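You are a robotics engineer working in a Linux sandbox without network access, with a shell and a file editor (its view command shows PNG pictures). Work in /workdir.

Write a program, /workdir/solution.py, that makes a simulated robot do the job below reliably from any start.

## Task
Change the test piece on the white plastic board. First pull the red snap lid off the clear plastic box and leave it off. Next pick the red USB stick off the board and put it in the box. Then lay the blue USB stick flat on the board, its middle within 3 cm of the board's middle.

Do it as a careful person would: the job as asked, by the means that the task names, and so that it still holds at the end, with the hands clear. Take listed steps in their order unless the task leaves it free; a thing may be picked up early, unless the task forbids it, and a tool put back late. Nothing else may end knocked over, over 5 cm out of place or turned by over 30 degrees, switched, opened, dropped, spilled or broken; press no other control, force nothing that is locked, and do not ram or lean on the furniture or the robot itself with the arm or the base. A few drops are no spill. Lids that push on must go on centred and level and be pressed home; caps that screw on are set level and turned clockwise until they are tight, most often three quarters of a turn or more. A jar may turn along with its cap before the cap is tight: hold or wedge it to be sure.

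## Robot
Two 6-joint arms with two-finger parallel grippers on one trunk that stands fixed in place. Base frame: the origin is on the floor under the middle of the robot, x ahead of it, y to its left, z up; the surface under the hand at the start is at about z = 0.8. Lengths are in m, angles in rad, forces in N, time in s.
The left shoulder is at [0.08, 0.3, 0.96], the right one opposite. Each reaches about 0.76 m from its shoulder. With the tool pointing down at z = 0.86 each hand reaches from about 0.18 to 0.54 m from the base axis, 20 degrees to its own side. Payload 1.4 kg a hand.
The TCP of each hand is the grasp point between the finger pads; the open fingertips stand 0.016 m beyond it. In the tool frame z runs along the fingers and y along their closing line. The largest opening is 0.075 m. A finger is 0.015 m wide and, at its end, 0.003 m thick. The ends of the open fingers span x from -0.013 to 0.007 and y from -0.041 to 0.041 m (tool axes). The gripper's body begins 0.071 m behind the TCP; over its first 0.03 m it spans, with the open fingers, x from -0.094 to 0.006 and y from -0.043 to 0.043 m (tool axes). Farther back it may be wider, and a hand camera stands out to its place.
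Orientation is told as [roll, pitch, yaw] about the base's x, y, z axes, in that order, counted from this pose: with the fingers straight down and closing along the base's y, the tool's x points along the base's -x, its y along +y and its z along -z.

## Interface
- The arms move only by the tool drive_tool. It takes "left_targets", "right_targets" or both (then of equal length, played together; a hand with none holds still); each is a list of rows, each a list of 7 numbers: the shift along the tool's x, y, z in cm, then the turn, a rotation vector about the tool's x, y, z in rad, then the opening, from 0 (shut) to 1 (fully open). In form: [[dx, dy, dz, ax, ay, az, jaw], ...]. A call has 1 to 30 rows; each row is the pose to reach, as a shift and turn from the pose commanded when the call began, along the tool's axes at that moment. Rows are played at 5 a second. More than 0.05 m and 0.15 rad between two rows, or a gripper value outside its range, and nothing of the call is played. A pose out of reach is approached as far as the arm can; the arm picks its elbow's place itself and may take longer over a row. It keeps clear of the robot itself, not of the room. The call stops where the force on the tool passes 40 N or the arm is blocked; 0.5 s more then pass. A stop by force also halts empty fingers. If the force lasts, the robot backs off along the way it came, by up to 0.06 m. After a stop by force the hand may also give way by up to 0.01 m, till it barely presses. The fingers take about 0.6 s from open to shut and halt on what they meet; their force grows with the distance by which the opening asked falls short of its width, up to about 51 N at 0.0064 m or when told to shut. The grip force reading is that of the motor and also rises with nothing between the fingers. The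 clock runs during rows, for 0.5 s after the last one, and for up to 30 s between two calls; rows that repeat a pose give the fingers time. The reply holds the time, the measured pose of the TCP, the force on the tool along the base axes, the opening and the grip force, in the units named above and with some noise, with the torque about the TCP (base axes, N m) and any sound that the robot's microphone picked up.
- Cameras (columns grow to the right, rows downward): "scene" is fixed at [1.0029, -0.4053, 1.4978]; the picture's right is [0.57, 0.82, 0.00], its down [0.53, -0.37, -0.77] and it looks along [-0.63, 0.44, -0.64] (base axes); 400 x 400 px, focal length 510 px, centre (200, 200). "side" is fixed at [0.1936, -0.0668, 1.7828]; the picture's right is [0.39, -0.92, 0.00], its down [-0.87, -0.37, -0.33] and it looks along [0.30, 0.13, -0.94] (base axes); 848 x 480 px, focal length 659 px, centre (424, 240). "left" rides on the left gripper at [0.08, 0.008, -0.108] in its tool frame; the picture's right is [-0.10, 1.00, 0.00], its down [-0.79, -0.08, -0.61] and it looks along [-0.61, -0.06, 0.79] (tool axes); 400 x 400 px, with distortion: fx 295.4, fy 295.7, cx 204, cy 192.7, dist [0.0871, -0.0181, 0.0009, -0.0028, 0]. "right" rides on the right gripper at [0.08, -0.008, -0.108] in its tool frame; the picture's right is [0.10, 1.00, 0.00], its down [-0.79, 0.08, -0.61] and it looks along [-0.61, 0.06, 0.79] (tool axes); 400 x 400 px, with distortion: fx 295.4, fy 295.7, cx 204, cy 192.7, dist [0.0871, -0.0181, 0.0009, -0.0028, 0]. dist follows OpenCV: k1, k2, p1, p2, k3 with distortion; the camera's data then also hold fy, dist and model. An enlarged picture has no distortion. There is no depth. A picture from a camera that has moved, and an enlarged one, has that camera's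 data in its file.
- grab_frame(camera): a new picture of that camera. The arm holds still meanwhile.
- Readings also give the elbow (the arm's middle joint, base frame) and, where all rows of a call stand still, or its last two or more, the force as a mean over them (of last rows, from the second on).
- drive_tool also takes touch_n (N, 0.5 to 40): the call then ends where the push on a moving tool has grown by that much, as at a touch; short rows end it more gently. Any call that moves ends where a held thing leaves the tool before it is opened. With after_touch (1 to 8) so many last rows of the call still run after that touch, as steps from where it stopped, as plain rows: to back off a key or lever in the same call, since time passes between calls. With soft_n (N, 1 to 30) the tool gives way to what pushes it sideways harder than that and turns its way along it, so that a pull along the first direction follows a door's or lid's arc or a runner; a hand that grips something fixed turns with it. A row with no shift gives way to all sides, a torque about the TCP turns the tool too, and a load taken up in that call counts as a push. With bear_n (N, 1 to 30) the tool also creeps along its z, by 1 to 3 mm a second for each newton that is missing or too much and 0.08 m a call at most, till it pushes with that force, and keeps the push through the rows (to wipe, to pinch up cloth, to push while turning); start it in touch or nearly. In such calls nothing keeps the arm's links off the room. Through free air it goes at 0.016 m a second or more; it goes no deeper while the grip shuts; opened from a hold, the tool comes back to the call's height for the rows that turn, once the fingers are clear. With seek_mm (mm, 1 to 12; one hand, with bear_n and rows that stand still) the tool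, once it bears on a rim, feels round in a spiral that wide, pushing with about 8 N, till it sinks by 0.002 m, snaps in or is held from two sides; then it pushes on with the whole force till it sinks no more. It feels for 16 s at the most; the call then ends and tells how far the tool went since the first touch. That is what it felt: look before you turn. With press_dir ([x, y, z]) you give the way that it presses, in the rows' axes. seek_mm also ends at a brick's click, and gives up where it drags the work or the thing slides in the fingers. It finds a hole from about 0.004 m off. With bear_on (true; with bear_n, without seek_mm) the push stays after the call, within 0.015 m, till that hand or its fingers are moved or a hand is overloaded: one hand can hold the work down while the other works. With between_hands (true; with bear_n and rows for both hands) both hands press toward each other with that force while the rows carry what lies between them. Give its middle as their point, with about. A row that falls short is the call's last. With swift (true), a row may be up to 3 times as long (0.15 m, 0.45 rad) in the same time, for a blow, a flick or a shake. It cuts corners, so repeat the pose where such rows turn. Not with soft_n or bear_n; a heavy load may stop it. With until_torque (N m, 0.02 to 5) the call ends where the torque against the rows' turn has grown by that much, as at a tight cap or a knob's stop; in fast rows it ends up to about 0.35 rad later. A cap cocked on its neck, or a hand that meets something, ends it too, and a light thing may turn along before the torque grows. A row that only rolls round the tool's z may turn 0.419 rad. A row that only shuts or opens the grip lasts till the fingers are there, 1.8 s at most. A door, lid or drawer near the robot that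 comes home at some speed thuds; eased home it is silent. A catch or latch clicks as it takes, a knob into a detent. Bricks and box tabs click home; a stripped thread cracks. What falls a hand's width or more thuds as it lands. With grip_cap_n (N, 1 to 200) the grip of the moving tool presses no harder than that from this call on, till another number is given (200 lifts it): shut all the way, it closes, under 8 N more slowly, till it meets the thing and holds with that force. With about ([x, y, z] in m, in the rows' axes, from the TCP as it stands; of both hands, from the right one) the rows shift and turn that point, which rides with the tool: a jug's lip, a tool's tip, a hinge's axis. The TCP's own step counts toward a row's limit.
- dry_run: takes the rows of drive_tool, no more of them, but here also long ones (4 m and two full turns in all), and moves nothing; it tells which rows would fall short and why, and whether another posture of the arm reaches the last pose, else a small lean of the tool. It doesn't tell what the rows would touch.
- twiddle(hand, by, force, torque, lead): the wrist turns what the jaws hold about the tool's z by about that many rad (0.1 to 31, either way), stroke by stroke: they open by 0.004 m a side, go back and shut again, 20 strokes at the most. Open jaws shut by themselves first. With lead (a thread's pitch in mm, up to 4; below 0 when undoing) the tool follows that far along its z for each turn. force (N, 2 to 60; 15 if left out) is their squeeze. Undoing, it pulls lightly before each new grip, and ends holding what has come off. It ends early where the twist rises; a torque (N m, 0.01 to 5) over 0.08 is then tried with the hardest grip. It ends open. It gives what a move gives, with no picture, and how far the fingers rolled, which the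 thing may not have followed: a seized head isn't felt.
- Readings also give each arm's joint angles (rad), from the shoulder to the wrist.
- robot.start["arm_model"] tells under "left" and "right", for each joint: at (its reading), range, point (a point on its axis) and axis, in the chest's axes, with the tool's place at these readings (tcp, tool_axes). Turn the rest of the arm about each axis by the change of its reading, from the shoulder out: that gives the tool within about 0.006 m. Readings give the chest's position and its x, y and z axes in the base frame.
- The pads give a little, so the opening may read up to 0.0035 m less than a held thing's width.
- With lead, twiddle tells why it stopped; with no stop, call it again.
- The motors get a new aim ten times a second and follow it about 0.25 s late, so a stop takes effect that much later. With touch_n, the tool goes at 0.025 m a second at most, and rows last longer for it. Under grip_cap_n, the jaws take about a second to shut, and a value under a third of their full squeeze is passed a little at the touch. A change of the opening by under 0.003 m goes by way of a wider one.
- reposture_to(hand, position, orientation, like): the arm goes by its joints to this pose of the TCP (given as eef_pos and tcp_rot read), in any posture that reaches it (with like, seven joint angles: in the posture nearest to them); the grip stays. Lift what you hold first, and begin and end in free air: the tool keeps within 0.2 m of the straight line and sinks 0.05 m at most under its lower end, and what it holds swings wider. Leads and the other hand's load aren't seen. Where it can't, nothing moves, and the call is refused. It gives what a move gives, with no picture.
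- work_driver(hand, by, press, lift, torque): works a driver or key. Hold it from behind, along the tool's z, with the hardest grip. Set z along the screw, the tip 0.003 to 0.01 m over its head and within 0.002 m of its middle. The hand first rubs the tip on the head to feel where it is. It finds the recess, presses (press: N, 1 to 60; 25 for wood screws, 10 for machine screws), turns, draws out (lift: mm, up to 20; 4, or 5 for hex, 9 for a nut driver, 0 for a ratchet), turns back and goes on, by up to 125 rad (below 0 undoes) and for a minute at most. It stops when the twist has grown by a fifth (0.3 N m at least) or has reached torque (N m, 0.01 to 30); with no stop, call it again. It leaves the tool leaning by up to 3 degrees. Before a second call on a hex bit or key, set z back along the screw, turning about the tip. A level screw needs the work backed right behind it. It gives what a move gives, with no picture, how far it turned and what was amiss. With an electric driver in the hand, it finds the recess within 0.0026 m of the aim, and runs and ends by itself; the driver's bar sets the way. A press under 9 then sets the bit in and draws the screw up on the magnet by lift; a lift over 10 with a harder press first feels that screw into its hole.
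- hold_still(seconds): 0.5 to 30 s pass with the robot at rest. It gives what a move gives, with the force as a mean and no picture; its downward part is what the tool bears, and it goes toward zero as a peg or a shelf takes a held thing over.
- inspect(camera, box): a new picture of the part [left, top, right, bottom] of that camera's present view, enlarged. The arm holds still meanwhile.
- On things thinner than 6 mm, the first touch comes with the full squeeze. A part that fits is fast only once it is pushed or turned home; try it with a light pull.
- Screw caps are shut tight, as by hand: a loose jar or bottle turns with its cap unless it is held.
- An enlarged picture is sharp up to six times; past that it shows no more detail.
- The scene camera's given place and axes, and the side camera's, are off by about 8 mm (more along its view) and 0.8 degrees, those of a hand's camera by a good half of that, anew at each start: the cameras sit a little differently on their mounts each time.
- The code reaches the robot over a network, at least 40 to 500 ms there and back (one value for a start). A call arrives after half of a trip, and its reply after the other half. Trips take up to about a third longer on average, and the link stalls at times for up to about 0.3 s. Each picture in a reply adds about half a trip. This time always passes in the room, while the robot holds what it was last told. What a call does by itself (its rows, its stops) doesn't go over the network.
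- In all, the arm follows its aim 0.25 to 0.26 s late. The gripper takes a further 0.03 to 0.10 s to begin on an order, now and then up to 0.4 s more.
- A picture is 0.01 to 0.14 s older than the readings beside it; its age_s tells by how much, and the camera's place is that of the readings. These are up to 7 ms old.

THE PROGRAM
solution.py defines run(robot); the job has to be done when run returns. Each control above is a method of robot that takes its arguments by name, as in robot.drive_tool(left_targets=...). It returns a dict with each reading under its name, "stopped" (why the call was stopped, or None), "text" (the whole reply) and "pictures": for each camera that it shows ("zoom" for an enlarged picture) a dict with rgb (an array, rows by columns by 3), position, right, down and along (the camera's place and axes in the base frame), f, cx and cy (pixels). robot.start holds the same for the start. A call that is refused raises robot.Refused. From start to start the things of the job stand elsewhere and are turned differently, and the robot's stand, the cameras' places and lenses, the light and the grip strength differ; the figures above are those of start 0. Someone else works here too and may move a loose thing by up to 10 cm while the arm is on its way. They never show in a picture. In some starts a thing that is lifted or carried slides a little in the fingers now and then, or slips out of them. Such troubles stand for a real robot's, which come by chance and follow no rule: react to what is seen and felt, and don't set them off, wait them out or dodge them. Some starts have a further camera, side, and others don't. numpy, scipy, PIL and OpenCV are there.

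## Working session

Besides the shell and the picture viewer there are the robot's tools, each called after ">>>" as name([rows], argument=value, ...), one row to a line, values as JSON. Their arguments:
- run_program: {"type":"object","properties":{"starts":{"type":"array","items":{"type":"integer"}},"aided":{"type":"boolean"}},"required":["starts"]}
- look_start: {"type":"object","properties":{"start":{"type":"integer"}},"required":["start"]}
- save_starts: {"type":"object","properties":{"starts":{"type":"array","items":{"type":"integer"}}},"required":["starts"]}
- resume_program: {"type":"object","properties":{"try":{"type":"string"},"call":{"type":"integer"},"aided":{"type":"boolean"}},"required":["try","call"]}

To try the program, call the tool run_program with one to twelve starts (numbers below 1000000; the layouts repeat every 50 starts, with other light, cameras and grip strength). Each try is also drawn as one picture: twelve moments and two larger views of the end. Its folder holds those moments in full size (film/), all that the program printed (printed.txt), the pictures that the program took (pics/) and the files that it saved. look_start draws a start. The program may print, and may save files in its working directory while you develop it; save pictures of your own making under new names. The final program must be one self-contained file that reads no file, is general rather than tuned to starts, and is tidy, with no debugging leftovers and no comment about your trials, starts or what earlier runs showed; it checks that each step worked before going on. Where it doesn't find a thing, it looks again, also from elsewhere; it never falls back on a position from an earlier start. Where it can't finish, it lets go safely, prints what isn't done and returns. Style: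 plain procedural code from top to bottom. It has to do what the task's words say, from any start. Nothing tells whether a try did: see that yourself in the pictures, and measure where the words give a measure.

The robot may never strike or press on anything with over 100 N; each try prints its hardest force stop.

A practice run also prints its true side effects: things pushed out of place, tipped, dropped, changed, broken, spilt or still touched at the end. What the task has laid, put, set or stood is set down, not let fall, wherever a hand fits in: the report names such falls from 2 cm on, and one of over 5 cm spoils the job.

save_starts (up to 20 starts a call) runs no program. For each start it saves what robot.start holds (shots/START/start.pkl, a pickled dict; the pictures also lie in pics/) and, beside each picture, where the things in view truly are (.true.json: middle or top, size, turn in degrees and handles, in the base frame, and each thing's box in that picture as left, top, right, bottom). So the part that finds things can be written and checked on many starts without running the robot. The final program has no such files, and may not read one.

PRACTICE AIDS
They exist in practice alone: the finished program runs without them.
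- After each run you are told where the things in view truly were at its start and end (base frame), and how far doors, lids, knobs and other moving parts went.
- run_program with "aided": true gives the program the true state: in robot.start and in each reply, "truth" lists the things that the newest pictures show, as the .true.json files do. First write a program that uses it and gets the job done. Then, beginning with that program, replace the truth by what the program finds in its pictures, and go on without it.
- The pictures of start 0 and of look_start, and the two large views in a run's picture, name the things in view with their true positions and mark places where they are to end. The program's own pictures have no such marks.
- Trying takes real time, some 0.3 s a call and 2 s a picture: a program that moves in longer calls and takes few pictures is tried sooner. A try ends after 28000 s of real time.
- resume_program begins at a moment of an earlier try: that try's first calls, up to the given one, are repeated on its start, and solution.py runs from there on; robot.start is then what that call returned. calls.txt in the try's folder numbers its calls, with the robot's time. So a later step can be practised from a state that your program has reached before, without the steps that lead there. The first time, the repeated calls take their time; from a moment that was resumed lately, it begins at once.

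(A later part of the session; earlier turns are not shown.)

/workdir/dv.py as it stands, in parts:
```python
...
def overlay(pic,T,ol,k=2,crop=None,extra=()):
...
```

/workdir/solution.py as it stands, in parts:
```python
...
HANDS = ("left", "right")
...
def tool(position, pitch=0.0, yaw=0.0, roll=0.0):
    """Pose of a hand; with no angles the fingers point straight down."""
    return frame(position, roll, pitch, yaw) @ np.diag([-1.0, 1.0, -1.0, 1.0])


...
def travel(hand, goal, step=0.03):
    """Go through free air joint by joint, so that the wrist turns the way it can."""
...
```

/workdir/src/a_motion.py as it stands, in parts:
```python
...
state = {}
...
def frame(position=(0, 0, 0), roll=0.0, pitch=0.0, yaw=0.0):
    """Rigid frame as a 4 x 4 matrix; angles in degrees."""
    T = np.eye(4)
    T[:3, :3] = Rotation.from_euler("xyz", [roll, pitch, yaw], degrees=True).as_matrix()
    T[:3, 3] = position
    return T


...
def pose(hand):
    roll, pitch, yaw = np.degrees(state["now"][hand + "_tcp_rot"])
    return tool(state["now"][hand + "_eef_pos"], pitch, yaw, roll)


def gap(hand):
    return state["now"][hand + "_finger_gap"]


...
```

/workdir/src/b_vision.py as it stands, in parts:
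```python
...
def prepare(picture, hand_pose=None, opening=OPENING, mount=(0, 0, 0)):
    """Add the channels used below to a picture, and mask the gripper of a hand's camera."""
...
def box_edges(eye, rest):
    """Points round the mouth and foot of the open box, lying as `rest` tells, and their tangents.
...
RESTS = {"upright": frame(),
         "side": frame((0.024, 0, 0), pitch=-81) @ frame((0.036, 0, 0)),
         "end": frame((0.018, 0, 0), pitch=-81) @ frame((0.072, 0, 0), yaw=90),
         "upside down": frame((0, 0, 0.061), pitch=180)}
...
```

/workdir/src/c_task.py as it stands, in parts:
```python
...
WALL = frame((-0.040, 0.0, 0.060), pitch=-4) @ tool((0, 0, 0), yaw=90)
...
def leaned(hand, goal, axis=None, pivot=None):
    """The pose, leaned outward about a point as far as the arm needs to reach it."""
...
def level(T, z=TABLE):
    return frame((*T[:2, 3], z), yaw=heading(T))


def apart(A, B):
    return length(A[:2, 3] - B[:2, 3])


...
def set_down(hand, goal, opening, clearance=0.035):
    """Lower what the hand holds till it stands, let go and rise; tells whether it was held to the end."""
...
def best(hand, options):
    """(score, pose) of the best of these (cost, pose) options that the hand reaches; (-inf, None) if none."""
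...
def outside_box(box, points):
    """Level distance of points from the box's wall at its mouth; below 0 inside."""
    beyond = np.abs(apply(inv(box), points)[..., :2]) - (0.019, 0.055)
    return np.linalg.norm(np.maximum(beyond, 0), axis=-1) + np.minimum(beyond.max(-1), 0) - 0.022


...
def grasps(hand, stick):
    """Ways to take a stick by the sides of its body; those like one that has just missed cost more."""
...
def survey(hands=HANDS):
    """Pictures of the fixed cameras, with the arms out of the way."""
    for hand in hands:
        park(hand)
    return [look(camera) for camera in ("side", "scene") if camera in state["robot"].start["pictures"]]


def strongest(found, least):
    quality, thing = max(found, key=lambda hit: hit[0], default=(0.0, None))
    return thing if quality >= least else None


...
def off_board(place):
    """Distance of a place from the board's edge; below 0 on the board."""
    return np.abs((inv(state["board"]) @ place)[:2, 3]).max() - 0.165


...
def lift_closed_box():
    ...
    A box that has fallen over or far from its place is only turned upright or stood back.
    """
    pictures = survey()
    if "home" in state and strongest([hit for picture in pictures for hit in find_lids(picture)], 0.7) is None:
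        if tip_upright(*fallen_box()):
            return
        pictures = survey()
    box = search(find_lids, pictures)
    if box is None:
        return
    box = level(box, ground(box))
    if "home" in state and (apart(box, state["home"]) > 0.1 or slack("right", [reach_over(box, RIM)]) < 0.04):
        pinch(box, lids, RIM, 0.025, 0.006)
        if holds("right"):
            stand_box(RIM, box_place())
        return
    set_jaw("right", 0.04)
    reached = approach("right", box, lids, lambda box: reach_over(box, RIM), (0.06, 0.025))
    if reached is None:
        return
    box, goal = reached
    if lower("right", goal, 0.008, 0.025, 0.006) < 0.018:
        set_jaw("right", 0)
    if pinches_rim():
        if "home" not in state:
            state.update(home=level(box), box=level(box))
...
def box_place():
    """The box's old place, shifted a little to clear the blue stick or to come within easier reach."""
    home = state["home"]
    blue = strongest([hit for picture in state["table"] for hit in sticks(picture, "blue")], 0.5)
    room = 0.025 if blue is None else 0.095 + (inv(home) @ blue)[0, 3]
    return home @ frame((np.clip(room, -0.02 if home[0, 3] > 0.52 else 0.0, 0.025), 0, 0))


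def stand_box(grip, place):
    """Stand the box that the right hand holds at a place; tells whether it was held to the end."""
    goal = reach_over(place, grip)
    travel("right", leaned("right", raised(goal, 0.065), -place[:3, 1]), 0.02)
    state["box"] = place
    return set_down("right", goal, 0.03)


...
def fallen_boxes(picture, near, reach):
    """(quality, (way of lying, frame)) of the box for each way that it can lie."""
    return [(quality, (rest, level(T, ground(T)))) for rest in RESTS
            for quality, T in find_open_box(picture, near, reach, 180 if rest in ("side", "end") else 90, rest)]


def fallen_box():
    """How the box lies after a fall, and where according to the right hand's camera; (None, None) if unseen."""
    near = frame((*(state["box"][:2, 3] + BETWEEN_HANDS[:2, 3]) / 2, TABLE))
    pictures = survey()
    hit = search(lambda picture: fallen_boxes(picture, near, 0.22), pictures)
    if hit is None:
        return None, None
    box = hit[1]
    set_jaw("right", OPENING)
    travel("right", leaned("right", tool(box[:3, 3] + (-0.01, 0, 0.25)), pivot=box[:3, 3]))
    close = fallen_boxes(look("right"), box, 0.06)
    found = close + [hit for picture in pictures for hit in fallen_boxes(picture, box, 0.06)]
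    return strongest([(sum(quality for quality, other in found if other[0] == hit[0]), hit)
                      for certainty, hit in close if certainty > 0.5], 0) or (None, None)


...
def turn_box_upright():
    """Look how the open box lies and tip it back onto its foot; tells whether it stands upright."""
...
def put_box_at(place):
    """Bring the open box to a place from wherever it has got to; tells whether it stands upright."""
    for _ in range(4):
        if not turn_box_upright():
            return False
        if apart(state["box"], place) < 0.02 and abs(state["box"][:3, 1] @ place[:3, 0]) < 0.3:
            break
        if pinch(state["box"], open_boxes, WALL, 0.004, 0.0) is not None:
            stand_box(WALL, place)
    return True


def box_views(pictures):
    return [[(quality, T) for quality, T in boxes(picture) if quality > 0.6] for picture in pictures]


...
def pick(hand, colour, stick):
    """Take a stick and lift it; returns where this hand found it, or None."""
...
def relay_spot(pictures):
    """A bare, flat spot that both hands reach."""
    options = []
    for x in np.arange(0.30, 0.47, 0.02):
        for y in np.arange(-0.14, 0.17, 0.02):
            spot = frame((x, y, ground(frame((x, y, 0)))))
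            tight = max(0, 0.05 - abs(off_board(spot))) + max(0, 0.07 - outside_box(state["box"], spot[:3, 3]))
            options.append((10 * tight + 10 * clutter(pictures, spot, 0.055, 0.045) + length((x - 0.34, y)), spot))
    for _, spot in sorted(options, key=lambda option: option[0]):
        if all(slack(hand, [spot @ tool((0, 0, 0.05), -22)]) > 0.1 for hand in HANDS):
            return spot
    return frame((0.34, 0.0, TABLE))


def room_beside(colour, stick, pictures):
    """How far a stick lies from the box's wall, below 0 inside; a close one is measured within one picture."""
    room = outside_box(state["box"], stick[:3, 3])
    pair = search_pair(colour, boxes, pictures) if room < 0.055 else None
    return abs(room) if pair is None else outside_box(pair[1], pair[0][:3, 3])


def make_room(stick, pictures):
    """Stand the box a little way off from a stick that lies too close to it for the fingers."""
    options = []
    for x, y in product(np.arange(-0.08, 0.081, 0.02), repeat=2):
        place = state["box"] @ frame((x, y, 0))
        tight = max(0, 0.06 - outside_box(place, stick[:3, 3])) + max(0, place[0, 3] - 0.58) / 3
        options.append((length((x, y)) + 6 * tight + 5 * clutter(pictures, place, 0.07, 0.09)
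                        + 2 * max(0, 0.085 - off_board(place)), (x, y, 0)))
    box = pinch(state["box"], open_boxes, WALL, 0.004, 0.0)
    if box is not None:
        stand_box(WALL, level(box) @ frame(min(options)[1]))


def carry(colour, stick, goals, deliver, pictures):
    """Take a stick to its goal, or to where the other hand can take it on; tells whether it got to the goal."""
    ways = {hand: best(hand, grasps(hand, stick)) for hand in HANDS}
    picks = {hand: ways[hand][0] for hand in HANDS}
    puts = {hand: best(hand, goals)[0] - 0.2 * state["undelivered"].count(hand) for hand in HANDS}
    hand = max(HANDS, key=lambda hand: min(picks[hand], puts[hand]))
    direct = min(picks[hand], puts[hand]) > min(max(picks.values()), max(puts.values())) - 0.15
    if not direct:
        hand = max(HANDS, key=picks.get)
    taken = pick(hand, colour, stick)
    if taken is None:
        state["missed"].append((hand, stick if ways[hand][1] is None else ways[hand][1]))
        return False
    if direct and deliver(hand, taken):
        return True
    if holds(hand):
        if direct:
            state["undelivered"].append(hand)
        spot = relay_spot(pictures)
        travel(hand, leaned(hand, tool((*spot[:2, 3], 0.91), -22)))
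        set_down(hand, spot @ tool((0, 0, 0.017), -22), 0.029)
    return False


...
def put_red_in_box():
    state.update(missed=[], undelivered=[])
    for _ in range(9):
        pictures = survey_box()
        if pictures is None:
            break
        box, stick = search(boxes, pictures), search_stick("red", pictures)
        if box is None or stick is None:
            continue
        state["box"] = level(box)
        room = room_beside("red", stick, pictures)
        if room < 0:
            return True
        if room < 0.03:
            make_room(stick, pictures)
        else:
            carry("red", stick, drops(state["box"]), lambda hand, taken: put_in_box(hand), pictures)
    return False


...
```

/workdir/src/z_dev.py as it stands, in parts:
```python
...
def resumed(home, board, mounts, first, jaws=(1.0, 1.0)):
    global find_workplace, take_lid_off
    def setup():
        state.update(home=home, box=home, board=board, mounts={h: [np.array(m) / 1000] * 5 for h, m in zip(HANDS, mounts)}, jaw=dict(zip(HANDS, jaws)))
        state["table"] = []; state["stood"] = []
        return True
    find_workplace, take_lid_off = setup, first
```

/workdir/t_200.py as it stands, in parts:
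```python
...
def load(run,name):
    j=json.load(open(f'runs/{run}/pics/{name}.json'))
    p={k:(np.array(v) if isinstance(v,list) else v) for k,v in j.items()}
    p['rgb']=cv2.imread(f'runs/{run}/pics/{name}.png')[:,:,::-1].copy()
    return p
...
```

```bash
cd /workdir && cat src/a_motion.py; cat src/z_dev.py; cat dv.py; ls runs/037_start200 runs/037_start200/pics | head -70
```

```text
"""Change the test piece on the white board.

The right hand lifts the closed box by the rim of its lid, the left hand takes the box's foot, and
the two draw apart till the lid snaps off. The lid is laid aside and the box stood back in its
place. Then the red USB stick goes into the box and the blue one onto the middle of the board.
Lengths are in metres; frames are 4 x 4 matrices in the robot's base frame.
"""

from itertools import product

import cv2
import numpy as np
from scipy.optimize import least_squares
from scipy.spatial.transform import Rotation

TABLE = 0.800
BOARD_TOP = 0.813
OPENING = 0.075
HANDS = ("left", "right")
SIDE = {"left": 1.0, "right": -1.0}

state = {}


# ---------------------------------------------------------------- frames

def frame(position=(0, 0, 0), roll=0.0, pitch=0.0, yaw=0.0):
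    """Rigid frame as a 4 x 4 matrix; angles in degrees."""
    T = np.eye(4)
    T[:3, :3] = Rotation.from_euler("xyz", [roll, pitch, yaw], degrees=True).as_matrix()
    T[:3, 3] = position
    return T


def tool(position, pitch=0.0, yaw=0.0, roll=0.0):
    """Pose of a hand; with no angles the fingers point straight down."""
    return frame(position, roll, pitch, yaw) @ np.diag([-1.0, 1.0, -1.0, 1.0])


def shifted(T, offset):
    return frame(offset) @ T


def raised(T, height):
    return shifted(T, (0, 0, height))


def at_height(T, z):
    return raised(T, z - T[2, 3])


def apply(T, points):
    return np.asarray(points) @ T[:3, :3].T + T[:3, 3]


def inv(T):
    return np.linalg.inv(T)


def turn_matrix(vector):
    return cv2.Rodrigues(np.asarray(vector, float))[0]


def turn_vector(R):
    return Rotation.from_matrix(R).as_rotvec()


def heading(T):
    """Turn of a frame about the vertical, in degrees."""
    return np.degrees(np.arctan2(T[1, 0] - T[0, 1], T[0, 0] + T[1, 1]))


def length(vector):
    return float(np.linalg.norm(vector))


# ---------------------------------------------------------------- the arms

def call(name, **arguments):
    reply = getattr(state["robot"], name)(**arguments)
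    state["now"].update({key: value for key, value in reply.items() if key != "pictures"})
    return reply


def pose(hand):
    roll, pitch, yaw = np.degrees(state["now"][hand + "_tcp_rot"])
    return tool(state["now"][hand + "_eef_pos"], pitch, yaw, roll)


def gap(hand):
    return state["now"][hand + "_finger_gap"]


def joints(hand):
    return np.array(state["now"][hand + "_joint angles"], float)


def forward(hand, angles):
    """Tool pose at these joint angles, and its Jacobian."""
    model = state["robot"].start["arm_model"][hand]
    R = np.array(state["now"]["chest axes"], float).T
    t = np.array(state["now"]["chest position"], float)
    axes, points = [], []
    for axis, point, at, angle in zip(model["axis"], model["point"], model["at"], angles):
        axes.append(R @ axis)
        points.append(R @ point + t)
        R = R @ turn_matrix(np.multiply(axis, angle - at))
        t = points[-1] - R @ point
    T = np.eye(4)
    T[:3, :3] = R @ np.array(model["tool_axes"]).T
    T[:3, 3] = R @ model["tcp"] + t
    return T, np.vstack([np.cross(axes, T[:3, 3] - np.array(points)).T, np.array(axes).T])


def solve(hand, goal):
    """Joint angles for a pose and their least distance from a limit; (None, -1) if out of reach.

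    An elbow that nears straight counts as near a limit, for there the joints' friction makes the hand swing wide.
    """
    model = state["robot"].start["arm_model"][hand]
    low, high = np.array(model["range"], float).T
    free = high > low
    towards = goal[:3, 3] - np.array(state["now"]["chest position"]) - model["point"][0]
    swing = np.arctan2(towards[1], towards[0])
    roll = (swing - np.arctan2(-goal[0, 1], goal[1, 1]) + np.pi) % (2 * np.pi) - np.pi
    angles = np.clip([-SIDE[hand] * swing, 0.5, 0.0, 1.5, 0.9, 1.57, -SIDE[hand] * roll], low, high)
    weight = np.array([1, 1, 1, 0.2, 0.2, 0.2])
    for _ in range(40):
        T, J = forward(hand, angles)
        miss = weight * np.r_[goal[:3, 3] - T[:3, 3], turn_vector(goal[:3, :3] @ T[:3, :3].T)]
        if length(miss) < 3e-4:
            return angles, min(*np.minimum(angles - low, high - angles)[free], 0.3 * angles[3] ** 3)
        J = J * weight[:, None]
        step = J.T @ np.linalg.solve(J @ J.T + 1e-4 * np.eye(6), miss)
        angles = np.clip(angles + step / max(1.0, np.abs(step).max() / 0.4), low, high)
    return None, -1.0


def slack(hand, poses):
    """How far the joints stay from their limits at all of these poses (rad); below 0 if out of reach."""
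    least = np.inf
    for goal in poses:
        least = min(least, solve(hand, goal)[1])
        if least < 0:
            break
    return least


def rows(hand, path):
    here = inv(pose(hand))
    steps = [here @ goal for goal in path]
    return [[*map(float, 100 * s[:3, 3]), *map(float, turn_vector(s[:3, :3])), state["jaw"][hand]] for s in steps]


def straight(start, goal, step):
    """Poses along a straight line, easing in and out."""
    turn = turn_vector(start[:3, :3].T @ goal[:3, :3])
    shift = goal[:3, 3] - start[:3, 3]
    path = []
    for share in eased(max(length(shift) / step, length(turn) / min(0.11, 5 * step))):
        T = shifted(start, share * shift)
        T[:3, :3] = start[:3, :3] @ turn_matrix(share * turn)
        path.append(T)
    return path


def eased(count):
    """Shares of a way, in steps of at most 1 / count, the first and last ones shorter."""
    steps = np.ones(max(1, int(np.ceil(count))))
    if len(steps) > 2:
        steps = np.r_[0.4, steps, 0.6, 0.25]
    return np.cumsum(steps) / steps.sum()


def follow(hand, path):
    """Play a path; returns why it was stopped, or None."""
    while path:
        part, path = path[:28], path[28:]
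        stopped = call("drive_tool", **{hand + "_targets": rows(hand, part)})["stopped"]
        if stopped:
            return stopped
        if path:
            path = straight(pose(hand), path[0], 0.03) + path[1:]
    return None


def move(hand, goal, step=0.02):
    return follow(hand, straight(pose(hand), goal, step))


def settle(hand, goal, within=0.002, step=0.015):
    """Go straight to a pose and correct what the soft joints leave over."""
    for _ in range(3):
        error = inv(pose(hand)) @ goal
        if length(error[:3, 3]) < within and length(turn_vector(error[:3, :3])) < 0.03:
            break
        move(hand, goal, step)


def creep(hand, goal):
    """Go straight to a pose in short calls, each of which corrects the one before."""
    for step in straight(pose(hand), goal, 0.006):
        if follow(hand, [step]):
            break


def travel(hand, goal, step=0.03):
    """Go through free air joint by joint, so that the wrist turns the way it can."""
    end = solve(hand, goal)[0]
    if end is None:
        return move(hand, goal, step)
    begin = joints(hand)
    way = [forward(hand, begin + share * (end - begin))[0] for share in np.linspace(0, 1, 9)]
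    longest = max(max(length(b[:3, 3] - a[:3, 3]) / step,
                      length(turn_vector(a[:3, :3].T @ b[:3, :3])) / min(0.11, 5 * step))
                  for a, b in zip(way, way[1:]))
    here = pose(hand)
    path = []
    for share in eased(8 * longest):
        T = forward(hand, begin + share * (end - begin))[0]
        T = shifted(T, (1 - share) * (here[:3, 3] - way[0][:3, 3]))
        path.append(at_height(T, max(T[2, 3], min(here[2, 3], goal[2, 3]))))
    return follow(hand, path)


def set_jaw(hand, opening):
    state["jaw"][hand] = float(min(1.0, opening / OPENING))
    call("drive_tool", **{hand + "_targets": [[0, 0, 0, 0, 0, 0, state["jaw"][hand]]] * 3})


def lower(hand, goal, early, late, press=0.0):
    """Sink in small steps till the hand stops following; returns its height over the goal.

    The joints' friction hides a light touch in the force reading, so the touch is told
    from the motion. It is expected from `early` over the goal to `late` under it. The hand
    then eases off, less so by `press` (m).
    """
    if pose(hand)[2, 3] > goal[2, 3] + early + 0.008:
        move(hand, raised(goal, early + 0.006), 0.006)
    heights = [pose(hand)[2, 3] - goal[2, 3]]
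    while heights[-1] > -late and len(heights) < 25:
        drift = 0.4 * (goal[:2, 3] - pose(hand)[:2, 3])
        stopped = follow(hand, [shifted(pose(hand), (*drift, -0.004))])
        heights.append(pose(hand)[2, 3] - goal[2, 3])
        steps = 2 if heights[-1] < early else 4
        if stopped or len(heights) > steps and heights[-1 - steps] - heights[-1] < 0.0025:
            follow(hand, [raised(pose(hand), 0.002 * steps - press)])
            break
    return heights[-1]


# ================================================================ development wrapper
import pickle, sys, traceback, time
np.set_printoptions(precision=3, suppress=True, linewidth=200)
LOG, TRACE, DEPTH = [], open("trace.txt", "w"), [0]
def short(v):
    if isinstance(v, np.ndarray) and v.shape == (4, 4):
        return f"<{v[0,3]:.3f} {v[1,3]:.3f} {v[2,3]:.3f} h{heading(v):.0f} t{np.degrees(np.arccos(min(1,abs(v[2,2])))):.0f}>"
    if isinstance(v, (list, tuple)):
        return "[" + " ".join(short(x) for x in v[:5]) + "]" if len(v) < 12 else "[..]"
    if isinstance(v, (float, np.floating)): return f"{v:.3f}"
    if isinstance(v, dict): return "pic"
    return "" if callable(v) else str(v)
def note(*a):
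    print(f"{state['now']['time']:6.1f} " + " " * DEPTH[0] + " ".join(map(str, a)), file=TRACE, flush=True)
def traced(name, enter):
    f = globals()[name]
    def g(*a, **k):
        if enter: note(">" + name, *map(short, a))
        DEPTH[0] += 1
        try: r = f(*a, **k)
        finally: DEPTH[0] -= 1
        if not enter or r is not None: note(name, *([] if enter else map(short, a)), "=", short(r))
        return r
    globals()[name] = g
for n in "find_workplace take_lid_off put_red_in_box lay_blue_on_board lift_closed_box grip_underside pinch_held_rim pull_lid lay_lid_aside hand_over_box stand_box pick lay put_in_box carry approach set_down let_go withdraw_left pinch fallen_box tip_upright put_box_at turn_box_upright make_room leave_box_in_place".split():
    if n in globals(): traced(n, True)
for n in "lower find_lids fallen_boxes find_open_box find_board sticks relay_spot search room_beside box_as_stood".split():
    traced(n, False)
_see = see_underside
def see_underside(box, *a):
    T = _see(box, *a)
    D = None if T is None else inv(T) @ pose("left") @ inv(UNDERSIDE)
    note("underside", None if T is None else np.r_[D[:3, 3] * 1000, np.degrees(turn_vector(D[:3, :3]))].round(1), f"q={FIT[0]:.2f}")
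    return T
FIT = [0]; _fit = fit
def fit(*a, **k):
    r = _fit(*a, **k); FIT[0] = r[1]; return r
SLIPS = {}; TODO = []
def maybe_slip():
    names = [f.name for f in traceback.extract_stack()]
    for item in list(TODO):
        where, hand, count = item
        if all(w in names for w in where.split("/")) and holds(hand):
            item[2] -= 1
            if count > 0: continue
            TODO.remove(item); note("EMULATED SLIP", where, hand, short(pose(hand)))
            away = np.zeros(6)
            if gap(hand) > 0.06: away[:3] = (inv(pose(hand)) @ pose(hand) @ inv(UNDERSIDE) @ frame((0, 0.11, 0)) @ UNDERSIDE)[:3, 3] * 100
            _call("drive_tool", **{hand + "_targets": [[0] * 6 + [min(1, gap(hand) / OPENING + 0.45)]] * 1 + [[*map(float, away), 1]] * 6 + [[*map(float, away), 0]] * 5}, swift=True)
            return dict(stopped="emulated", text="")
_call = call; CALLS = [0]; LAST = {}
def call(name, **arguments):
    before = {h: (holds(h), state["jaw"][h]) for h in HANDS} if LAST else None
    r = (name == "drive_tool" and maybe_slip()) or _call(name, **arguments); CALLS[0] += 1
    stack = [f.name for f in traceback.extract_stack() if f.name in globals() and f.name not in ("call", "look", "run", "g")]
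    heard = [l for l in r["text"].split("\n") if l.startswith("heard")]
    if r.get("stopped") or heard: note("!!", CALLS[0], stack[-3:], str(r.get("stopped"))[:110], *heard); print(state["now"]["time"], stack[-2:], str(r.get("stopped"))[:30], *heard)
    for h in HANDS:
        if abs(gap(h) - LAST.get(h, 0.075)) > 0.0015:
            note("gap", h, gap(h), "call", CALLS[0], short(pose(h)), stack[-2:])
            if stack[-1] != "set_jaw" and LAST.get(h, 0) > 0.004 and gap(h) < 0.001: print(state["now"]["time"], "LOST", h, LAST[h], stack[-3:], short(pose(h)))
        LAST[h] = gap(h)
    if name == "grab_frame":
        cam = arguments["camera"]
        LOG.append(dict(tag=f"{len(LOG)}_" + "/".join(stack[-2:]), cam=cam, pic=r["pictures"][cam], now=dict(state["now"]), mounts={h: list(m) for h, m in state["mounts"].items()}))
        note("pic", len(LOG) - 1, cam, "call", CALLS[0], short(pose(cam)) if cam in HANDS else "",
             *[f"{t['name'][:3]}{t['centre']}{t['yaw']:.0f}t{t.get('tilt')}".replace(" ", "") for t in r.get("truth", []) if t["name"] in ("lid", "sample box") or t["name"] == "usb stick" and t["centre"][0] < 0.6 and t["centre"][1] > -0.4])
    return r
_run = run
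class NoSide:
    def __init__(s, robot):
        s._r = robot; s.start = dict(robot.start); s.start["pictures"] = {k: v for k, v in robot.start["pictures"].items() if k != "side"}
    def __getattr__(s, k): return getattr(s._r, k)
def run(robot):
    if "left" not in robot.start["pictures"] or "side" not in robot.start["pictures"]:
        robot.start["pictures"] = {c: robot.grab_frame(camera=c)["pictures"][c] for c in ("left", "right", "scene", "side")}
    if "arm_model" not in robot.start: robot.start["arm_model"] = pickle.load(open("/workdir/shots/0/start.pkl", "rb"))["arm_model"]
    for t in robot.start.get("truth", []):
        if t["name"] == "sample box": TODO[:] = [list(x) for x in SLIPS.get(tuple(round(1000 * v) for v in t["centre"][:2]), SLIPS.get(None, []))]
    try:
        _run(NoSide(robot) if NO_SIDE else robot)
    except Exception:
        print("CRASH", traceback.format_exc())
    print("time", state["now"]["time"], "calls", CALLS[0], "pics", len(LOG), {h: (1000 * np.median(m, 0)).round() for h, m in state["mounts"].items() if m})
    pickle.dump(LOG, open("log.pkl", "wb"))
NO_SIDE = False
def resumed(home, board, mounts, first, jaws=(1.0, 1.0)):
    global find_workplace, take_lid_off
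    def setup():
        state.update(home=home, box=home, board=board, mounts={h: [np.array(m) / 1000] * 5 for h, m in zip(HANDS, mounts)}, jaw=dict(zip(HANDS, jaws)))
        state["table"] = []; state["stood"] = []
        return True
    find_workplace, take_lid_off = setup, first
from dl import *
import os
src=''.join(open('/workdir/src/'+f).read() for f in ('a_motion.py','b_vision.py','c_task.py'))
exec(compile(src,'src','exec'))
def hp(e,h=None):
    state['now']=e['now']; return pose(h or e['cam'])
def overlay(pic,T,ol,k=2,crop=None,extra=()):
    im=cv2.resize(pic['rgb'][:,:,::-1],None,fx=k,fy=k,interpolation=cv2.INTER_CUBIC)
    P,t=ol(apply(inv(T),pic['position'])); uv,n=edge_normals(pic,T,P,t)
    for (u,v),m in zip((uv+0.5)*k-0.5,n):
        cv2.line(im,(int(round(u)),int(round(v))),(int(round(u+4*m[0])),int(round(v+4*m[1]))),(0,255,255),1); cv2.circle(im,(int(round(u)),int(round(v))),1,(0,255,0),-1)
    c=cv2.resize(pic['clear'],None,fx=k,fy=k)>0.5
    ct=cv2.findContours(c.astype(np.uint8),cv2.RETR_LIST,cv2.CHAIN_APPROX_SIMPLE)[0]; cv2.drawContours(im,ct,-1,(255,100,0),1)
    if crop: im=im[int(crop[1]*k):int(crop[3]*k),int(crop[0]*k):int(crop[2]*k)]
    return im
_M={}
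def mount(e,h=None):
    h=h or e['cam']; key=(e['run'],h)
    if key not in _M:
        f='/workdir/runs/'+e['run'].replace('/','_start')
        try: _M[key]=np.load(f+f'/mount_{h}.npy')
        except FileNotFoundError:
            A=[]
            for q in entries('^(start|park|overview|red_hi|redR_hi|lid_hi|blue_hi|box_left|lid_left|redput_after).*:'+h,f[9:]):
                H=hp(q); g=gap(h); pic=prepare(q['pic'])
                T,s=fit(pic,-pic['light'],lambda eye:finger_outline(g),H,[.004]*3+[0]*3,0.4)
                if s>0.9: A.append(-(inv(H)@T)[:3,3])
            _M[key]=np.median(A,0); np.save(f+f'/mount_{h}.npy',_M[key])
    return _M[key]
def prep(e):
    if e['cam'] not in HANDS: return prepare(e['pic'])
    m=mount(e); H=hp(e); return prepare(e['pic'],H,gap(e['cam']),m)
def tru(e,name): return [t for t in e['now']['truth'] if t['name']==name]
def tbox(e):
    t=(tru(e,'sample box') or tru(e,'lid'))[0]; return frame((*t['centre'][:2],0.8),yaw=(t['yaw']+180)%180-90)
BOTTOM = tool((0, 0.025, 0.006), -110, -90) @ frame((0.007, 0, -0.016))
def rel(A,B):
    D=inv(A)@B; return np.r_[D[:3,3]*1000,np.degrees(turn_vector(D[:3,:3]))].round(1)
runs/037_start200:
calls.txt
film
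film.png
log.pkl
pics
printed.txt
solution.py
trace.txt

runs/037_start200/pics:
405_left.json
405_left.png
406_right.json
406_right.png
407_scene.json
407_scene.png
408_side.json
408_side.png
409_side.json
409_side.png
410_scene.json
410_scene.png
411_side.json
411_side.png
412_scene.json
412_scene.png
415_right.json
415_right.png
418_right.json
418_right.png
472_side.json
472_side.png
473_scene.json
473_scene.png
474_side.json
474_side.png
475_scene.json
475_scene.png
478_right.json
478_right.png
481_side.json
481_side.png
482_scene.json
482_scene.png
485_right.json
485_right.png
488_side.json
488_side.png
489_scene.json
489_scene.png
492_right.json
492_right.png
495_right.json
495_right.png
498_right.json
498_right.png
514_right.json
514_right.png
516_right.json
516_right.png
518_right.json
518_right.png
520_right.json
520_right.png
559_side.json
559_side.png
560_scene.json
560_scene.png
561_side.json
```

```bash
cd /workdir && cat > t_ud.py <<'EOF'
from dv import *
import pickle
L=pickle.load(open('runs/037_start200/log.pkl','rb'))
ims=[]
state['board']=frame((0.561,0.212,0.813))
for i in (10,27):
    e=L[i]; state['now']=e['now']
    pic=prepare(e['pic'],pose('right'),gap('right'),np.array([-2,3,6])/1000)
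    hits=fallen_boxes(pic,frame((0.6,-0.158,0.8)),0.06)
    print(i,[(round(q,2),r,np.round(T[:3,3],3)) for q,(r,T) in hits])
    for rest in ('upright','upside down'):
        T=[T for q,(r,T) in hits if r==rest][0]
        def ol(eye):
            p,t=box_edges(eye,RESTS[rest]); return p[t.any(1)],t[t.any(1)]
        ims.append(overlay(pic,T,ol,k=1.2))
for i in (8,9,25,26):
    e=L[i]; pic=prepare(e['pic'])
    hits=fallen_boxes(pic,frame((0.6,-0.158,0.8)),0.06)
    print(i,e['cam'],[(round(q,2),r,np.round(T[:3,3],3)) for q,(r,T) in hits])
cv2.imwrite('v/ud.png',np.vstack([np.hstack(ims[:2]),np.hstack(ims[2:])]))
EOF
python t_ud.py
```

```text
10 [(0.59, 'upright', array([ 0.58 , -0.166,  0.8  ])), (0.64, 'side', array([ 0.577, -0.177,  0.8  ])), (0.84, 'upside down', array([ 0.59 , -0.158,  0.8  ]))]
27 [(0.81, 'upright', array([ 0.6  , -0.155,  0.8  ])), (0.72, 'side', array([ 0.59 , -0.177,  0.8  ])), (0.72, 'upside down', array([ 0.589, -0.158,  0.8  ]))]
8 side [(0.87, 'upright', array([ 0.624, -0.142,  0.8  ])), (0.85, 'side', array([ 0.629, -0.145,  0.8  ])), (0.74, 'end', array([ 0.619, -0.107,  0.8  ])), (0.89, 'upside down', array([ 0.629, -0.151,  0.8  ]))]
9 scene [(1.05, 'upright', array([ 0.616, -0.159,  0.8  ])), (0.91, 'side', array([ 0.615, -0.154,  0.8  ])), (0.95, 'upside down', array([ 0.607, -0.168,  0.8  ]))]
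25 side [(0.83, 'upright', array([ 0.623, -0.142,  0.8  ])), (0.81, 'side', array([ 0.628, -0.145,  0.8  ])), (0.76, 'end', array([ 0.619, -0.108,  0.8  ])), (0.85, 'upside down', array([ 0.629, -0.151,  0.8  ]))]
26 scene [(1.08, 'upright', array([ 0.615, -0.159,  0.8  ])), (0.97, 'side', array([ 0.615, -0.149,  0.8  ])), (0.97, 'upside down', array([ 0.606, -0.168,  0.8  ]))]
```

View /workdir/v/ud.png

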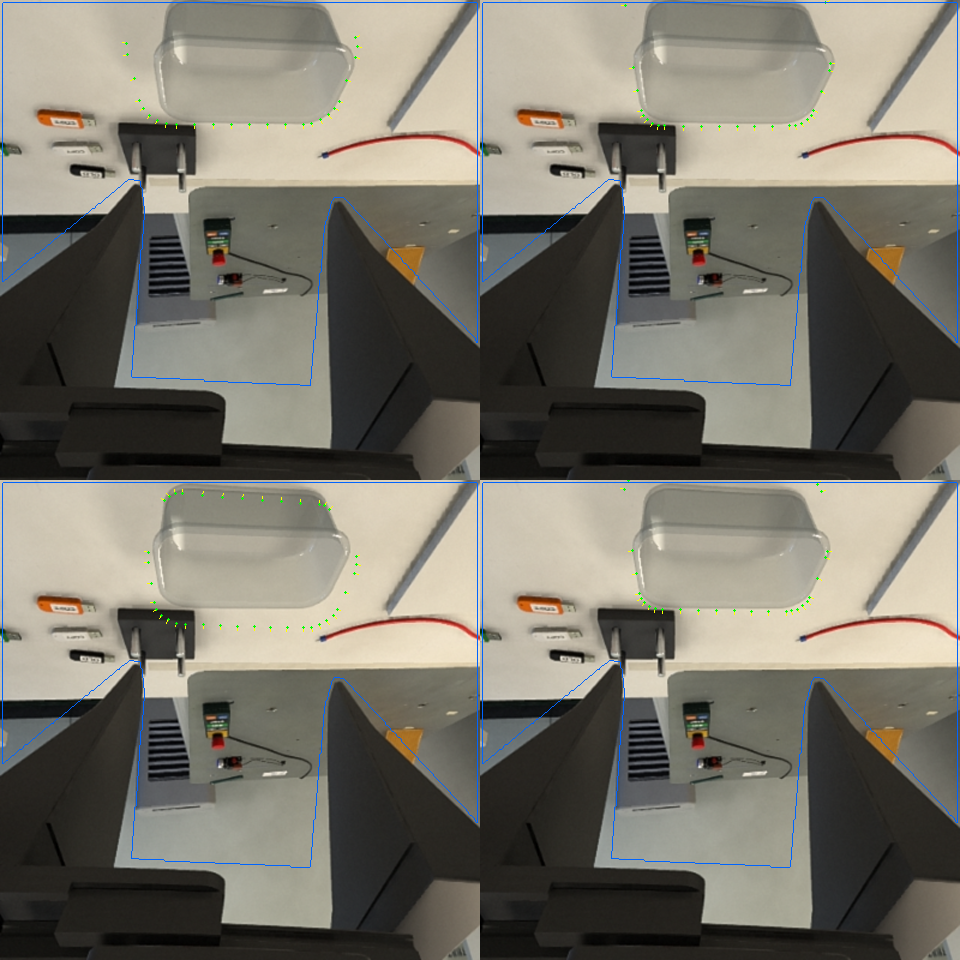

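```bash
cd /workdir && grep -l "fallen_box =" runs/*/trace.txt | while read f; do echo $f; grep "fallen_box =" $f | sed 's/  */ /g' | cut -c1-100 | head -8; done
```

```text
runs/023_start107/trace.txt
 153.8 fallen_box = [<0.000 0.000 0.000 h0 t0> <0.416 0.022 0.800 h1 t0>]
runs/023_start118/trace.txt
 227.5 fallen_box = [None None]
 287.7 fallen_box = [None None]
 340.2 fallen_box = [None None]
 400.4 fallen_box = [None None]
 465.1 fallen_box = [None None]
 526.9 fallen_box = [None None]
runs/024_start105/trace.txt
 161.4 fallen_box = [side <0.504 -0.024 0.800 h124 t0>]
 232.1 fallen_box = [upright <0.439 0.041 0.800 h-36 t0>]
runs/025_start118/trace.txt
 216.2 fallen_box = [end <0.421 -0.013 0.813 h113 t0>]
 297.0 fallen_box = [upright <0.417 0.065 0.813 h5 t0>]
 411.8 fallen_box = [upright <0.522 -0.278 0.800 h-4 t0>]
runs/036_start200/trace.txt
 398.1 fallen_box = [side <0.573 -0.155 0.800 h176 t0>]
 463.3 fallen_box = [side <0.588 -0.152 0.800 h-7 t0>]
 538.2 fallen_box = [upright <0.649 -0.157 0.800 h-8 t0>]
 675.2 fallen_box = [upright <0.549 -0.158 0.800 h-1 t0>]
runs/037_start200/trace.txt
 818.7 fallen_box = [upside down <0.591 -0.158 0.800 h3 t0>]
 866.6 fallen_box = [upright <0.599 -0.156 0.800 h-1 t0>]
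1041.2 fallen_box = [upside down <0.588 -0.158 0.800 h-0 t0>]
1090.1 fallen_box = [upside down <0.587 -0.158 0.800 h-1 t0>]
1138.2 fallen_box = [upside down <0.587 -0.158 0.800 h-1 t0>]
1187.0 fallen_box = [upside down <0.587 -0.158 0.800 h-1 t0>]
1236.7 fallen_box = [upside down <0.588 -0.159 0.800 h3 t0>]
```

```bash
cd /workdir && tail -12 runs/036_start200/solution.py; cat > t_ud2.py <<'EOF'
from dv import *
import pickle,glob,sys
state['board']=frame((0.561,0.512,0.813))
ims=[]
for run_ in ('024_start105','025_start118','036_start200'):
    L=pickle.load(open(f'runs/{run_}/log.pkl','rb'))
    tr=open(f'runs/{run_}/trace.txt').read().split('\n')
    res=[l for l in tr if 'fallen_box =' in l]
    k=0
    for i,e in enumerate(L):
        if e['tag'].endswith('fallen_box') and e['cam']=='right':
            state['now']=e['now']
            m=np.median(e['mounts']['right'],0)
            pic=prepare(e['pic'],pose('right'),gap('right'),m)
            t=res[k]; k+=1
            x,y=map(float,t.split('<')[1].split()[:2])
            near=frame((x,y,0.8))
            print(run_,t.strip())
            tot={}
            for j in (i-2,i-1,i):
                p=pic if j==i else prepare(L[j]['pic'])
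                hits=fallen_boxes(p,near,0.06)
                print('   ',L[j]['cam'],[(r,round(q,2)) for q,(r,T) in hits])
                for q,(r,T) in hits: tot[r]=tot.get(r,0)+q
            print('    sum',{r:round(q,2) for r,q in tot.items()})
            ims.append(cv2.resize(e['pic']['rgb'][:,:,::-1],(300,300)))
while len(ims)%3: ims.append(0*ims[0])
cv2.imwrite('v/ud2.png',np.vstack([np.hstack(ims[i:i+3]) for i in range(0,len(ims),3)]))
EOF
python t_ud2.py
```

```text
    def setup():
        state.update(home=home, box=home, board=board, mounts={h: [np.array(m) / 1000] * 5 for h, m in zip(HANDS, mounts)}, jaw=dict(zip(HANDS, jaws)))
        state["table"] = []
        return True
    find_workplace, take_lid_off = setup, first
def first():
    state["box"] = frame((0.539, -0.168, 0.8))
    after = [(quality, short(T)) for picture in survey() for quality, T in boxes(picture)]
    print(after)
    put_box_back()
    return True
resumed(frame((0.55, -0.152, 0.8)), frame((0.561, 0.212, 0.813)), [(6, -2, -9), (-2, 3, 6)], first, (0.4, 0.4))
024_start105 161.4  fallen_box = [side <0.504 -0.024 0.800 h124 t0>]
    side [('upright', 0.53), ('side', 1.07), ('end', 0.74), ('upside down', 0.61)]
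    scene [('upright', 0.79), ('side', 0.91), ('end', 0.53), ('upside down', 0.85)]
    right [('upright', 0.65), ('side', 0.85), ('end', 0.69), ('upside down', 0.51)]
    sum {'upright': 1.96, 'side': 2.84, 'end': 1.96, 'upside down': 1.98}
024_start105 232.1  fallen_box = [upright <0.439 0.041 0.800 h-36 t0>]
    side [('upright', 0.93), ('side', 0.67), ('end', 0.59), ('upside down', 0.95)]
    scene [('upright', 0.91), ('side', 0.88), ('end', 0.53), ('upside down', 0.95)]
    right [('upright', 1.03), ('side', 0.92), ('end', 0.75), ('upside down', 0.94)]
    sum {'upright': 2.87, 'side': 2.47, 'end': 1.87, 'upside down': 2.84}
025_start118 216.2  fallen_box = [end <0.421 -0.013 0.813 h113 t0>]
    side [('upright', 0.49), ('side', 0.52), ('end', 0.96), ('upside down', 0.48)]
    scene [('upright', 0.49), ('side', 0.46), ('end', 0.98), ('upside down', 0.43)]
    right [('upright', 0.69), ('side', 0.69), ('end', 1.03), ('upside down', 0.64)]
    sum {'upright': 1.67, 'side': 1.66, 'end': 2.96, 'upside down': 1.55}
025_start118 297.0  fallen_box = [upright <0.417 0.065 0.813 h5 t0>]
    side [('upright', 1.02), ('side', 0.76), ('end', 0.65), ('upside down', 0.91)]
    scene [('upright', 1.04), ('side', 0.91), ('end', 0.69), ('upside down', 0.93)]
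    right [('upright', 1.07), ('side', 0.8), ('end', 0.7), ('upside down', 0.98)]
    sum {'upright': 3.13, 'side': 2.47, 'end': 2.05, 'upside down': 2.82}
025_start118 411.8  fallen_box = [upright <0.522 -0.278 0.800 h-4 t0>]
    side [('upright', 0.96), ('side', 0.7), ('end', 0.71), ('upside down', 0.88)]
    scene [('upright', 1.1), ('side', 1.0), ('end', 0.87), ('upside down', 1.01)]
    right [('upright', 1.02), ('side', 0.93), ('end', 0.75), ('upside down', 0.87)]
    sum {'upright': 3.08, 'side': 2.62, 'end': 2.32, 'upside down': 2.75}
036_start200 398.1  fallen_box = [side <0.573 -0.155 0.800 h176 t0>]
    side [('upright', 0.67), ('side', 1.0), ('end', 0.85), ('upside down', 0.65)]
    scene [('upright', 0.85), ('side', 1.09), ('end', 0.4), ('upside down', 0.85)]
    right [('upright', 0.77), ('side', 0.8), ('end', 0.66), ('upside down', 0.93)]
    sum {'upright': 2.29, 'side': 2.89, 'end': 1.9, 'upside down': 2.44}
036_start200 463.3  fallen_box = [side <0.588 -0.152 0.800 h-7 t0>]
    side [('upright', 0.59), ('side', 1.01), ('end', 0.85), ('upside down', 0.59)]
    scene [('upright', 0.82), ('side', 1.09), ('end', 0.42), ('upside down', 0.89)]
    right [('upright', 0.74), ('side', 0.96), ('end', 0.62), ('upside down', 0.88)]
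    sum {'upright': 2.15, 'side': 3.05, 'end': 1.89, 'upside down': 2.36}
036_start200 538.2  fallen_box = [upright <0.649 -0.157 0.800 h-8 t0>]
    side [('upright', 0.9), ('side', 0.94), ('end', 0.67), ('upside down', 0.89)]
    scene [('upright', 1.07), ('side', 1.0), ('upside down', 0.92)]
    right [('upright', 0.96), ('side', 0.87), ('end', 0.42), ('upside down', 0.78)]
    sum {'upright': 2.93, 'side': 2.81, 'end': 1.09, 'upside down': 2.59}
036_start200 675.2  fallen_box = [upright <0.549 -0.158 0.800 h-1 t0>]
    side [('upright', 0.91), ('side', 0.73), ('end', 0.65), ('upside down', 0.9)]
    scene [('upright', 1.09), ('side', 0.97), ('end', 0.39), ('upside down', 0.95)]
    right [('upright', 0.97), ('side', 0.77), ('end', 0.65), ('upside down', 0.86)]
    sum {'upright': 2.97, 'side': 2.47, 'end': 1.7, 'upside down': 2.7}
```

View /workdir/v/ud2.png

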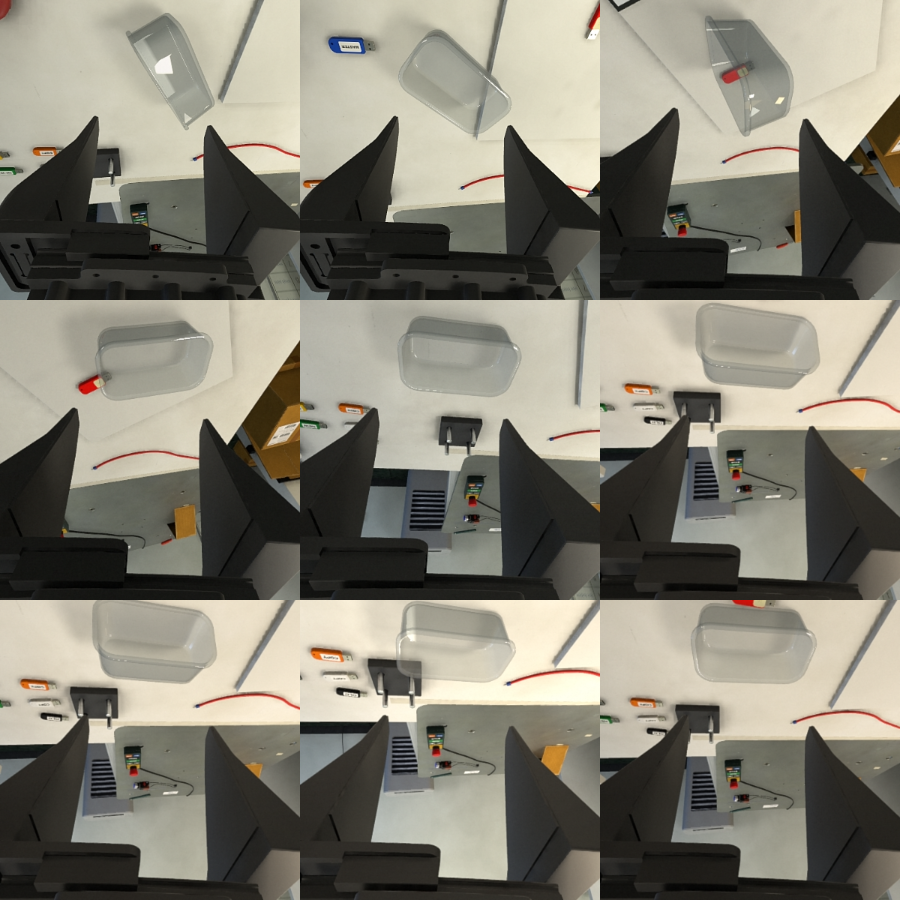

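```bash
cd /workdir && cp -r src src_v5 && python - <<'EOF'
p='src/c_task.py'
s=open(p).read()
def rep(a,b):
    global s
    assert s.count(a)==1,(s.count(a),a)
    s=s.replace(a,b)
rep('''tool(box[:3, 3] + (-0.01, 0, 0.25)), pivot''','''tool(box[:3, 3] + (-0.035, 0, 0.24)), pivot''')
rep('''    found = close + [hit for picture in pictures for hit in fallen_boxes(picture, box, 0.06)]
    return strongest([(sum(quality for quality, other in found if other[0] == hit[0]), hit)
                      for certainty, hit in close if certainty > 0.5], 0) or (None, None)
''','''    votes = {rest: 0.25 * (rest == "upright") for rest in RESTS}
    for quality, (rest, _) in close + [hit for picture in pictures for hit in fallen_boxes(picture, box, 0.06)]:
        votes[rest] += quality
    return strongest([(votes[hit[0]], hit) for quality, hit in close if quality > 0.5], 0) or (None, None)
''')
rep('''    for _ in range(4):
        if not turn_box_upright():
            return False
        if apart(state["box"], place) < 0.02 and abs(state["box"][:3, 1] @ place[:3, 0]) < 0.3:
            break
''','''    for within in (0.015, 0.03, 0.03, 0.04):
        if not turn_box_upright():
            return False
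        if apart(state["box"], place) < within and abs(state["box"][:3, 1] @ place[:3, 0]) < 0.3:
            break
''')
rep('''            tight = max(0, 0.05 - abs(off_board(spot))) + max(0, 0.07 - outside_box(state["box"], spot[:3, 3]))
''','''            room = min(outside_box(state[box], spot[:3, 3]) for box in ("box", "home"))
            tight = max(0, 0.05 - abs(off_board(spot))) + max(0, 0.07 - room)
''')
rep('''def room_beside(colour, stick, pictures):''','''def relay(hand, pictures):
    """Lay the held stick where either hand can take it on."""
    spot = relay_spot(pictures)
    travel(hand, leaned(hand, tool((*spot[:2, 3], 0.91), -22)))
    set_down(hand, spot @ tool((0, 0, 0.017), -22), 0.029)


def room_beside(colour, stick, pictures):''')
rep('''def make_room(stick, pictures):
    """Stand the box a little way off from a stick that lies too close to it for the fingers."""
''','''def free_stick(colour, stick, pictures):
    """Stand the box aside from a stick that lies too close to it for the fingers, and back once the stick is away."""
''')
rep('''    if box is not None:
        stand_box(WALL, level(box) @ frame(min(options)[1]))
''','''    if box is None:
        return
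    stand_box(WALL, level(box) @ frame(min(options)[1]))
    pictures = survey()
    hand = max(HANDS, key=lambda hand: best(hand, grasps(hand, stick))[0])
    if any(pick(hand, colour, stick) is not None for _ in range(2)):
        relay(hand, pictures)
        if put_box_at(box_place()):
            state["stood"] = box_views(survey())
''')
rep('''        spot = relay_spot(pictures)
        travel(hand, leaned(hand, tool((*spot[:2, 3], 0.91), -22)))
        set_down(hand, spot @ tool((0, 0, 0.017), -22), 0.029)
    return False
''','''        relay(hand, pictures)
    return False
''')
rep('''        if room < 0.03:
            make_room(stick, pictures)''','''        if room < 0.03:
            free_stick("red", stick, pictures)''')
rep('''            make_room(stick, pictures)''','''            free_stick("blue", stick, pictures)''')
open(p,'w').write(s)
p='src/z_dev.py'
s=open(p).read()
rep("make_room","free_stick relay")
open(p,'w').write(s)
EOF
./mk.sh && cat >> solution.py <<'EOF'
def first():
    state["box"] = frame((0.549, -0.158, 0.8))
    state["table"] = survey()
    state["stood"] = box_views(state["table"])
    return True
resumed(frame((0.55, -0.152, 0.8)), frame((0.561, 0.212, 0.813)), [(6, -2, -9), (-2, 3, 6)], first, (0.4, 1.0))
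EOF
cat t_fp.py; head -3 runs/037_start200/calls.txt
```

```text
from dv import *
import sys
from multiprocessing import Pool
OLD={}
exec(compile(''.join(open('/workdir/src_v4/'+f).read() for f in ('a_motion.py','b_vision.py')),'old','exec'),OLD)
def one(d):
    try: L=pickle.load(open(d+'/log.pkl','rb'))
    except FileNotFoundError: return []
    out=[]
    for i,e in enumerate(L):
        if 'underside' in e['tag'] or 'truth' not in e['now']: continue
        if e['cam'] in HANDS:
            H=hp(e); m=e['mounts'][e['cam']]; pic=prepare(e['pic'],H,gap(e['cam']),np.median(m,0) if m else np.zeros(3))
        elif i%3: continue
        else: pic=prepare(e['pic'])
        st=[t['centre'] for t in e['now']['truth'] if t['name']=='usb stick' and (t['centre'][0]<0.6 and t['centre'][1]>-0.33 or t['centre'][1]>0)]
        if any(c[2]>0.83 for c in st): continue
        for col in ('red','blue'):
            r=[]
            for f in (OLD['find_sticks'],find_sticks):
                hits=f(pic,col,TABLE)
                r.append(max([(q,*T[:2,3]) for q,T in hits if all(np.hypot(*(T[:2,3]-c[:2]))>0.06 for c in st)],default=(0,0,0)))
            out.append((d[5:],e['tag'],e['cam'],col,*r[0],*r[1]))
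    return out
with Pool(3) as P: R=sum(P.map(one,sorted(sum([glob.glob(p) for p in sys.argv[1:]],[]))),[])
print(len(R),'old>=.4',sum(r[4]>=.4 for r in R),'new>=.4',sum(r[7]>=.4 for r in R))
for r in sorted(R,key=lambda r:-r[7])[:25]: print(*r[:4],np.round(r[4:],2))
1 2.1 s drive_tool
2 5.7 s drive_tool
3 7.7 s drive_tool
```

>>> resume_program(try="036_start200", call=353)

```text
start 200: the program ran to its end; ended at 1249 s after 333 calls; force stops 0; side effects: none; picture: runs/038_start200/film.png
truly, at the start (base frame, m): sample box middle [0.55, -0.152, 0.83], turned -90.0 degrees; usb stick middle [0.494, 0.176, 0.817], turned -175.0 degrees; usb stick middle [0.443, -0.061, 0.804], turned -90.0 degrees; white plastic board middle [0.561, 0.212, 0.806], turned -175.0 degrees; camera target plate middle [0.414, 0.337, 0.813], turned -176.0 degrees; lid middle [0.55, -0.152, 0.859], turned -90.0 degrees; usb stick middle [0.74, -0.332, 0.804], turned -94.0 degrees; dowel pin middle [0.764, -0.261, 0.829], turned -90.0 degrees; usb stick middle [0.745, -0.437, 0.804], turned -87.0 degrees; dowel pin middle [0.764, -0.209, 0.829], turned -90.0 degrees; pin stand middle [0.79, -0.235, 0.809], turned -90.0 degrees; usb stick middle [0.795, -0.337, 0.804], turned -85.0 degrees; red test lead middle [0.795, 0.194, 0.803]; dowel pin middle [0.816, -0.261, 0.829], turned -90.0 degrees; usb stick middle [0.8, -0.432, 0.804], turned -96.0 degrees; dowel pin middle [0.816, -0.209, 0.829], turned -90.0 degrees
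truly, at the end (base frame, m): sample box middle [0.539, -0.142, 0.83], turned -93.0 degrees; usb stick middle [0.545, -0.15, 0.808], turned -93.0 degrees; usb stick middle [0.555, 0.21, 0.817], turned -2.0 degrees; white plastic board middle [0.561, 0.212, 0.806], turned -175.0 degrees; lid middle [0.431, -0.472, 0.813], turned -107.0 degrees; camera target plate middle [0.414, 0.337, 0.813], turned -176.0 degrees
Done.
time 1237.5 calls 329 pics 39 {'left': array([ 6., -2., -9.]), 'right': array([-2.,  3.,  6.])}
```

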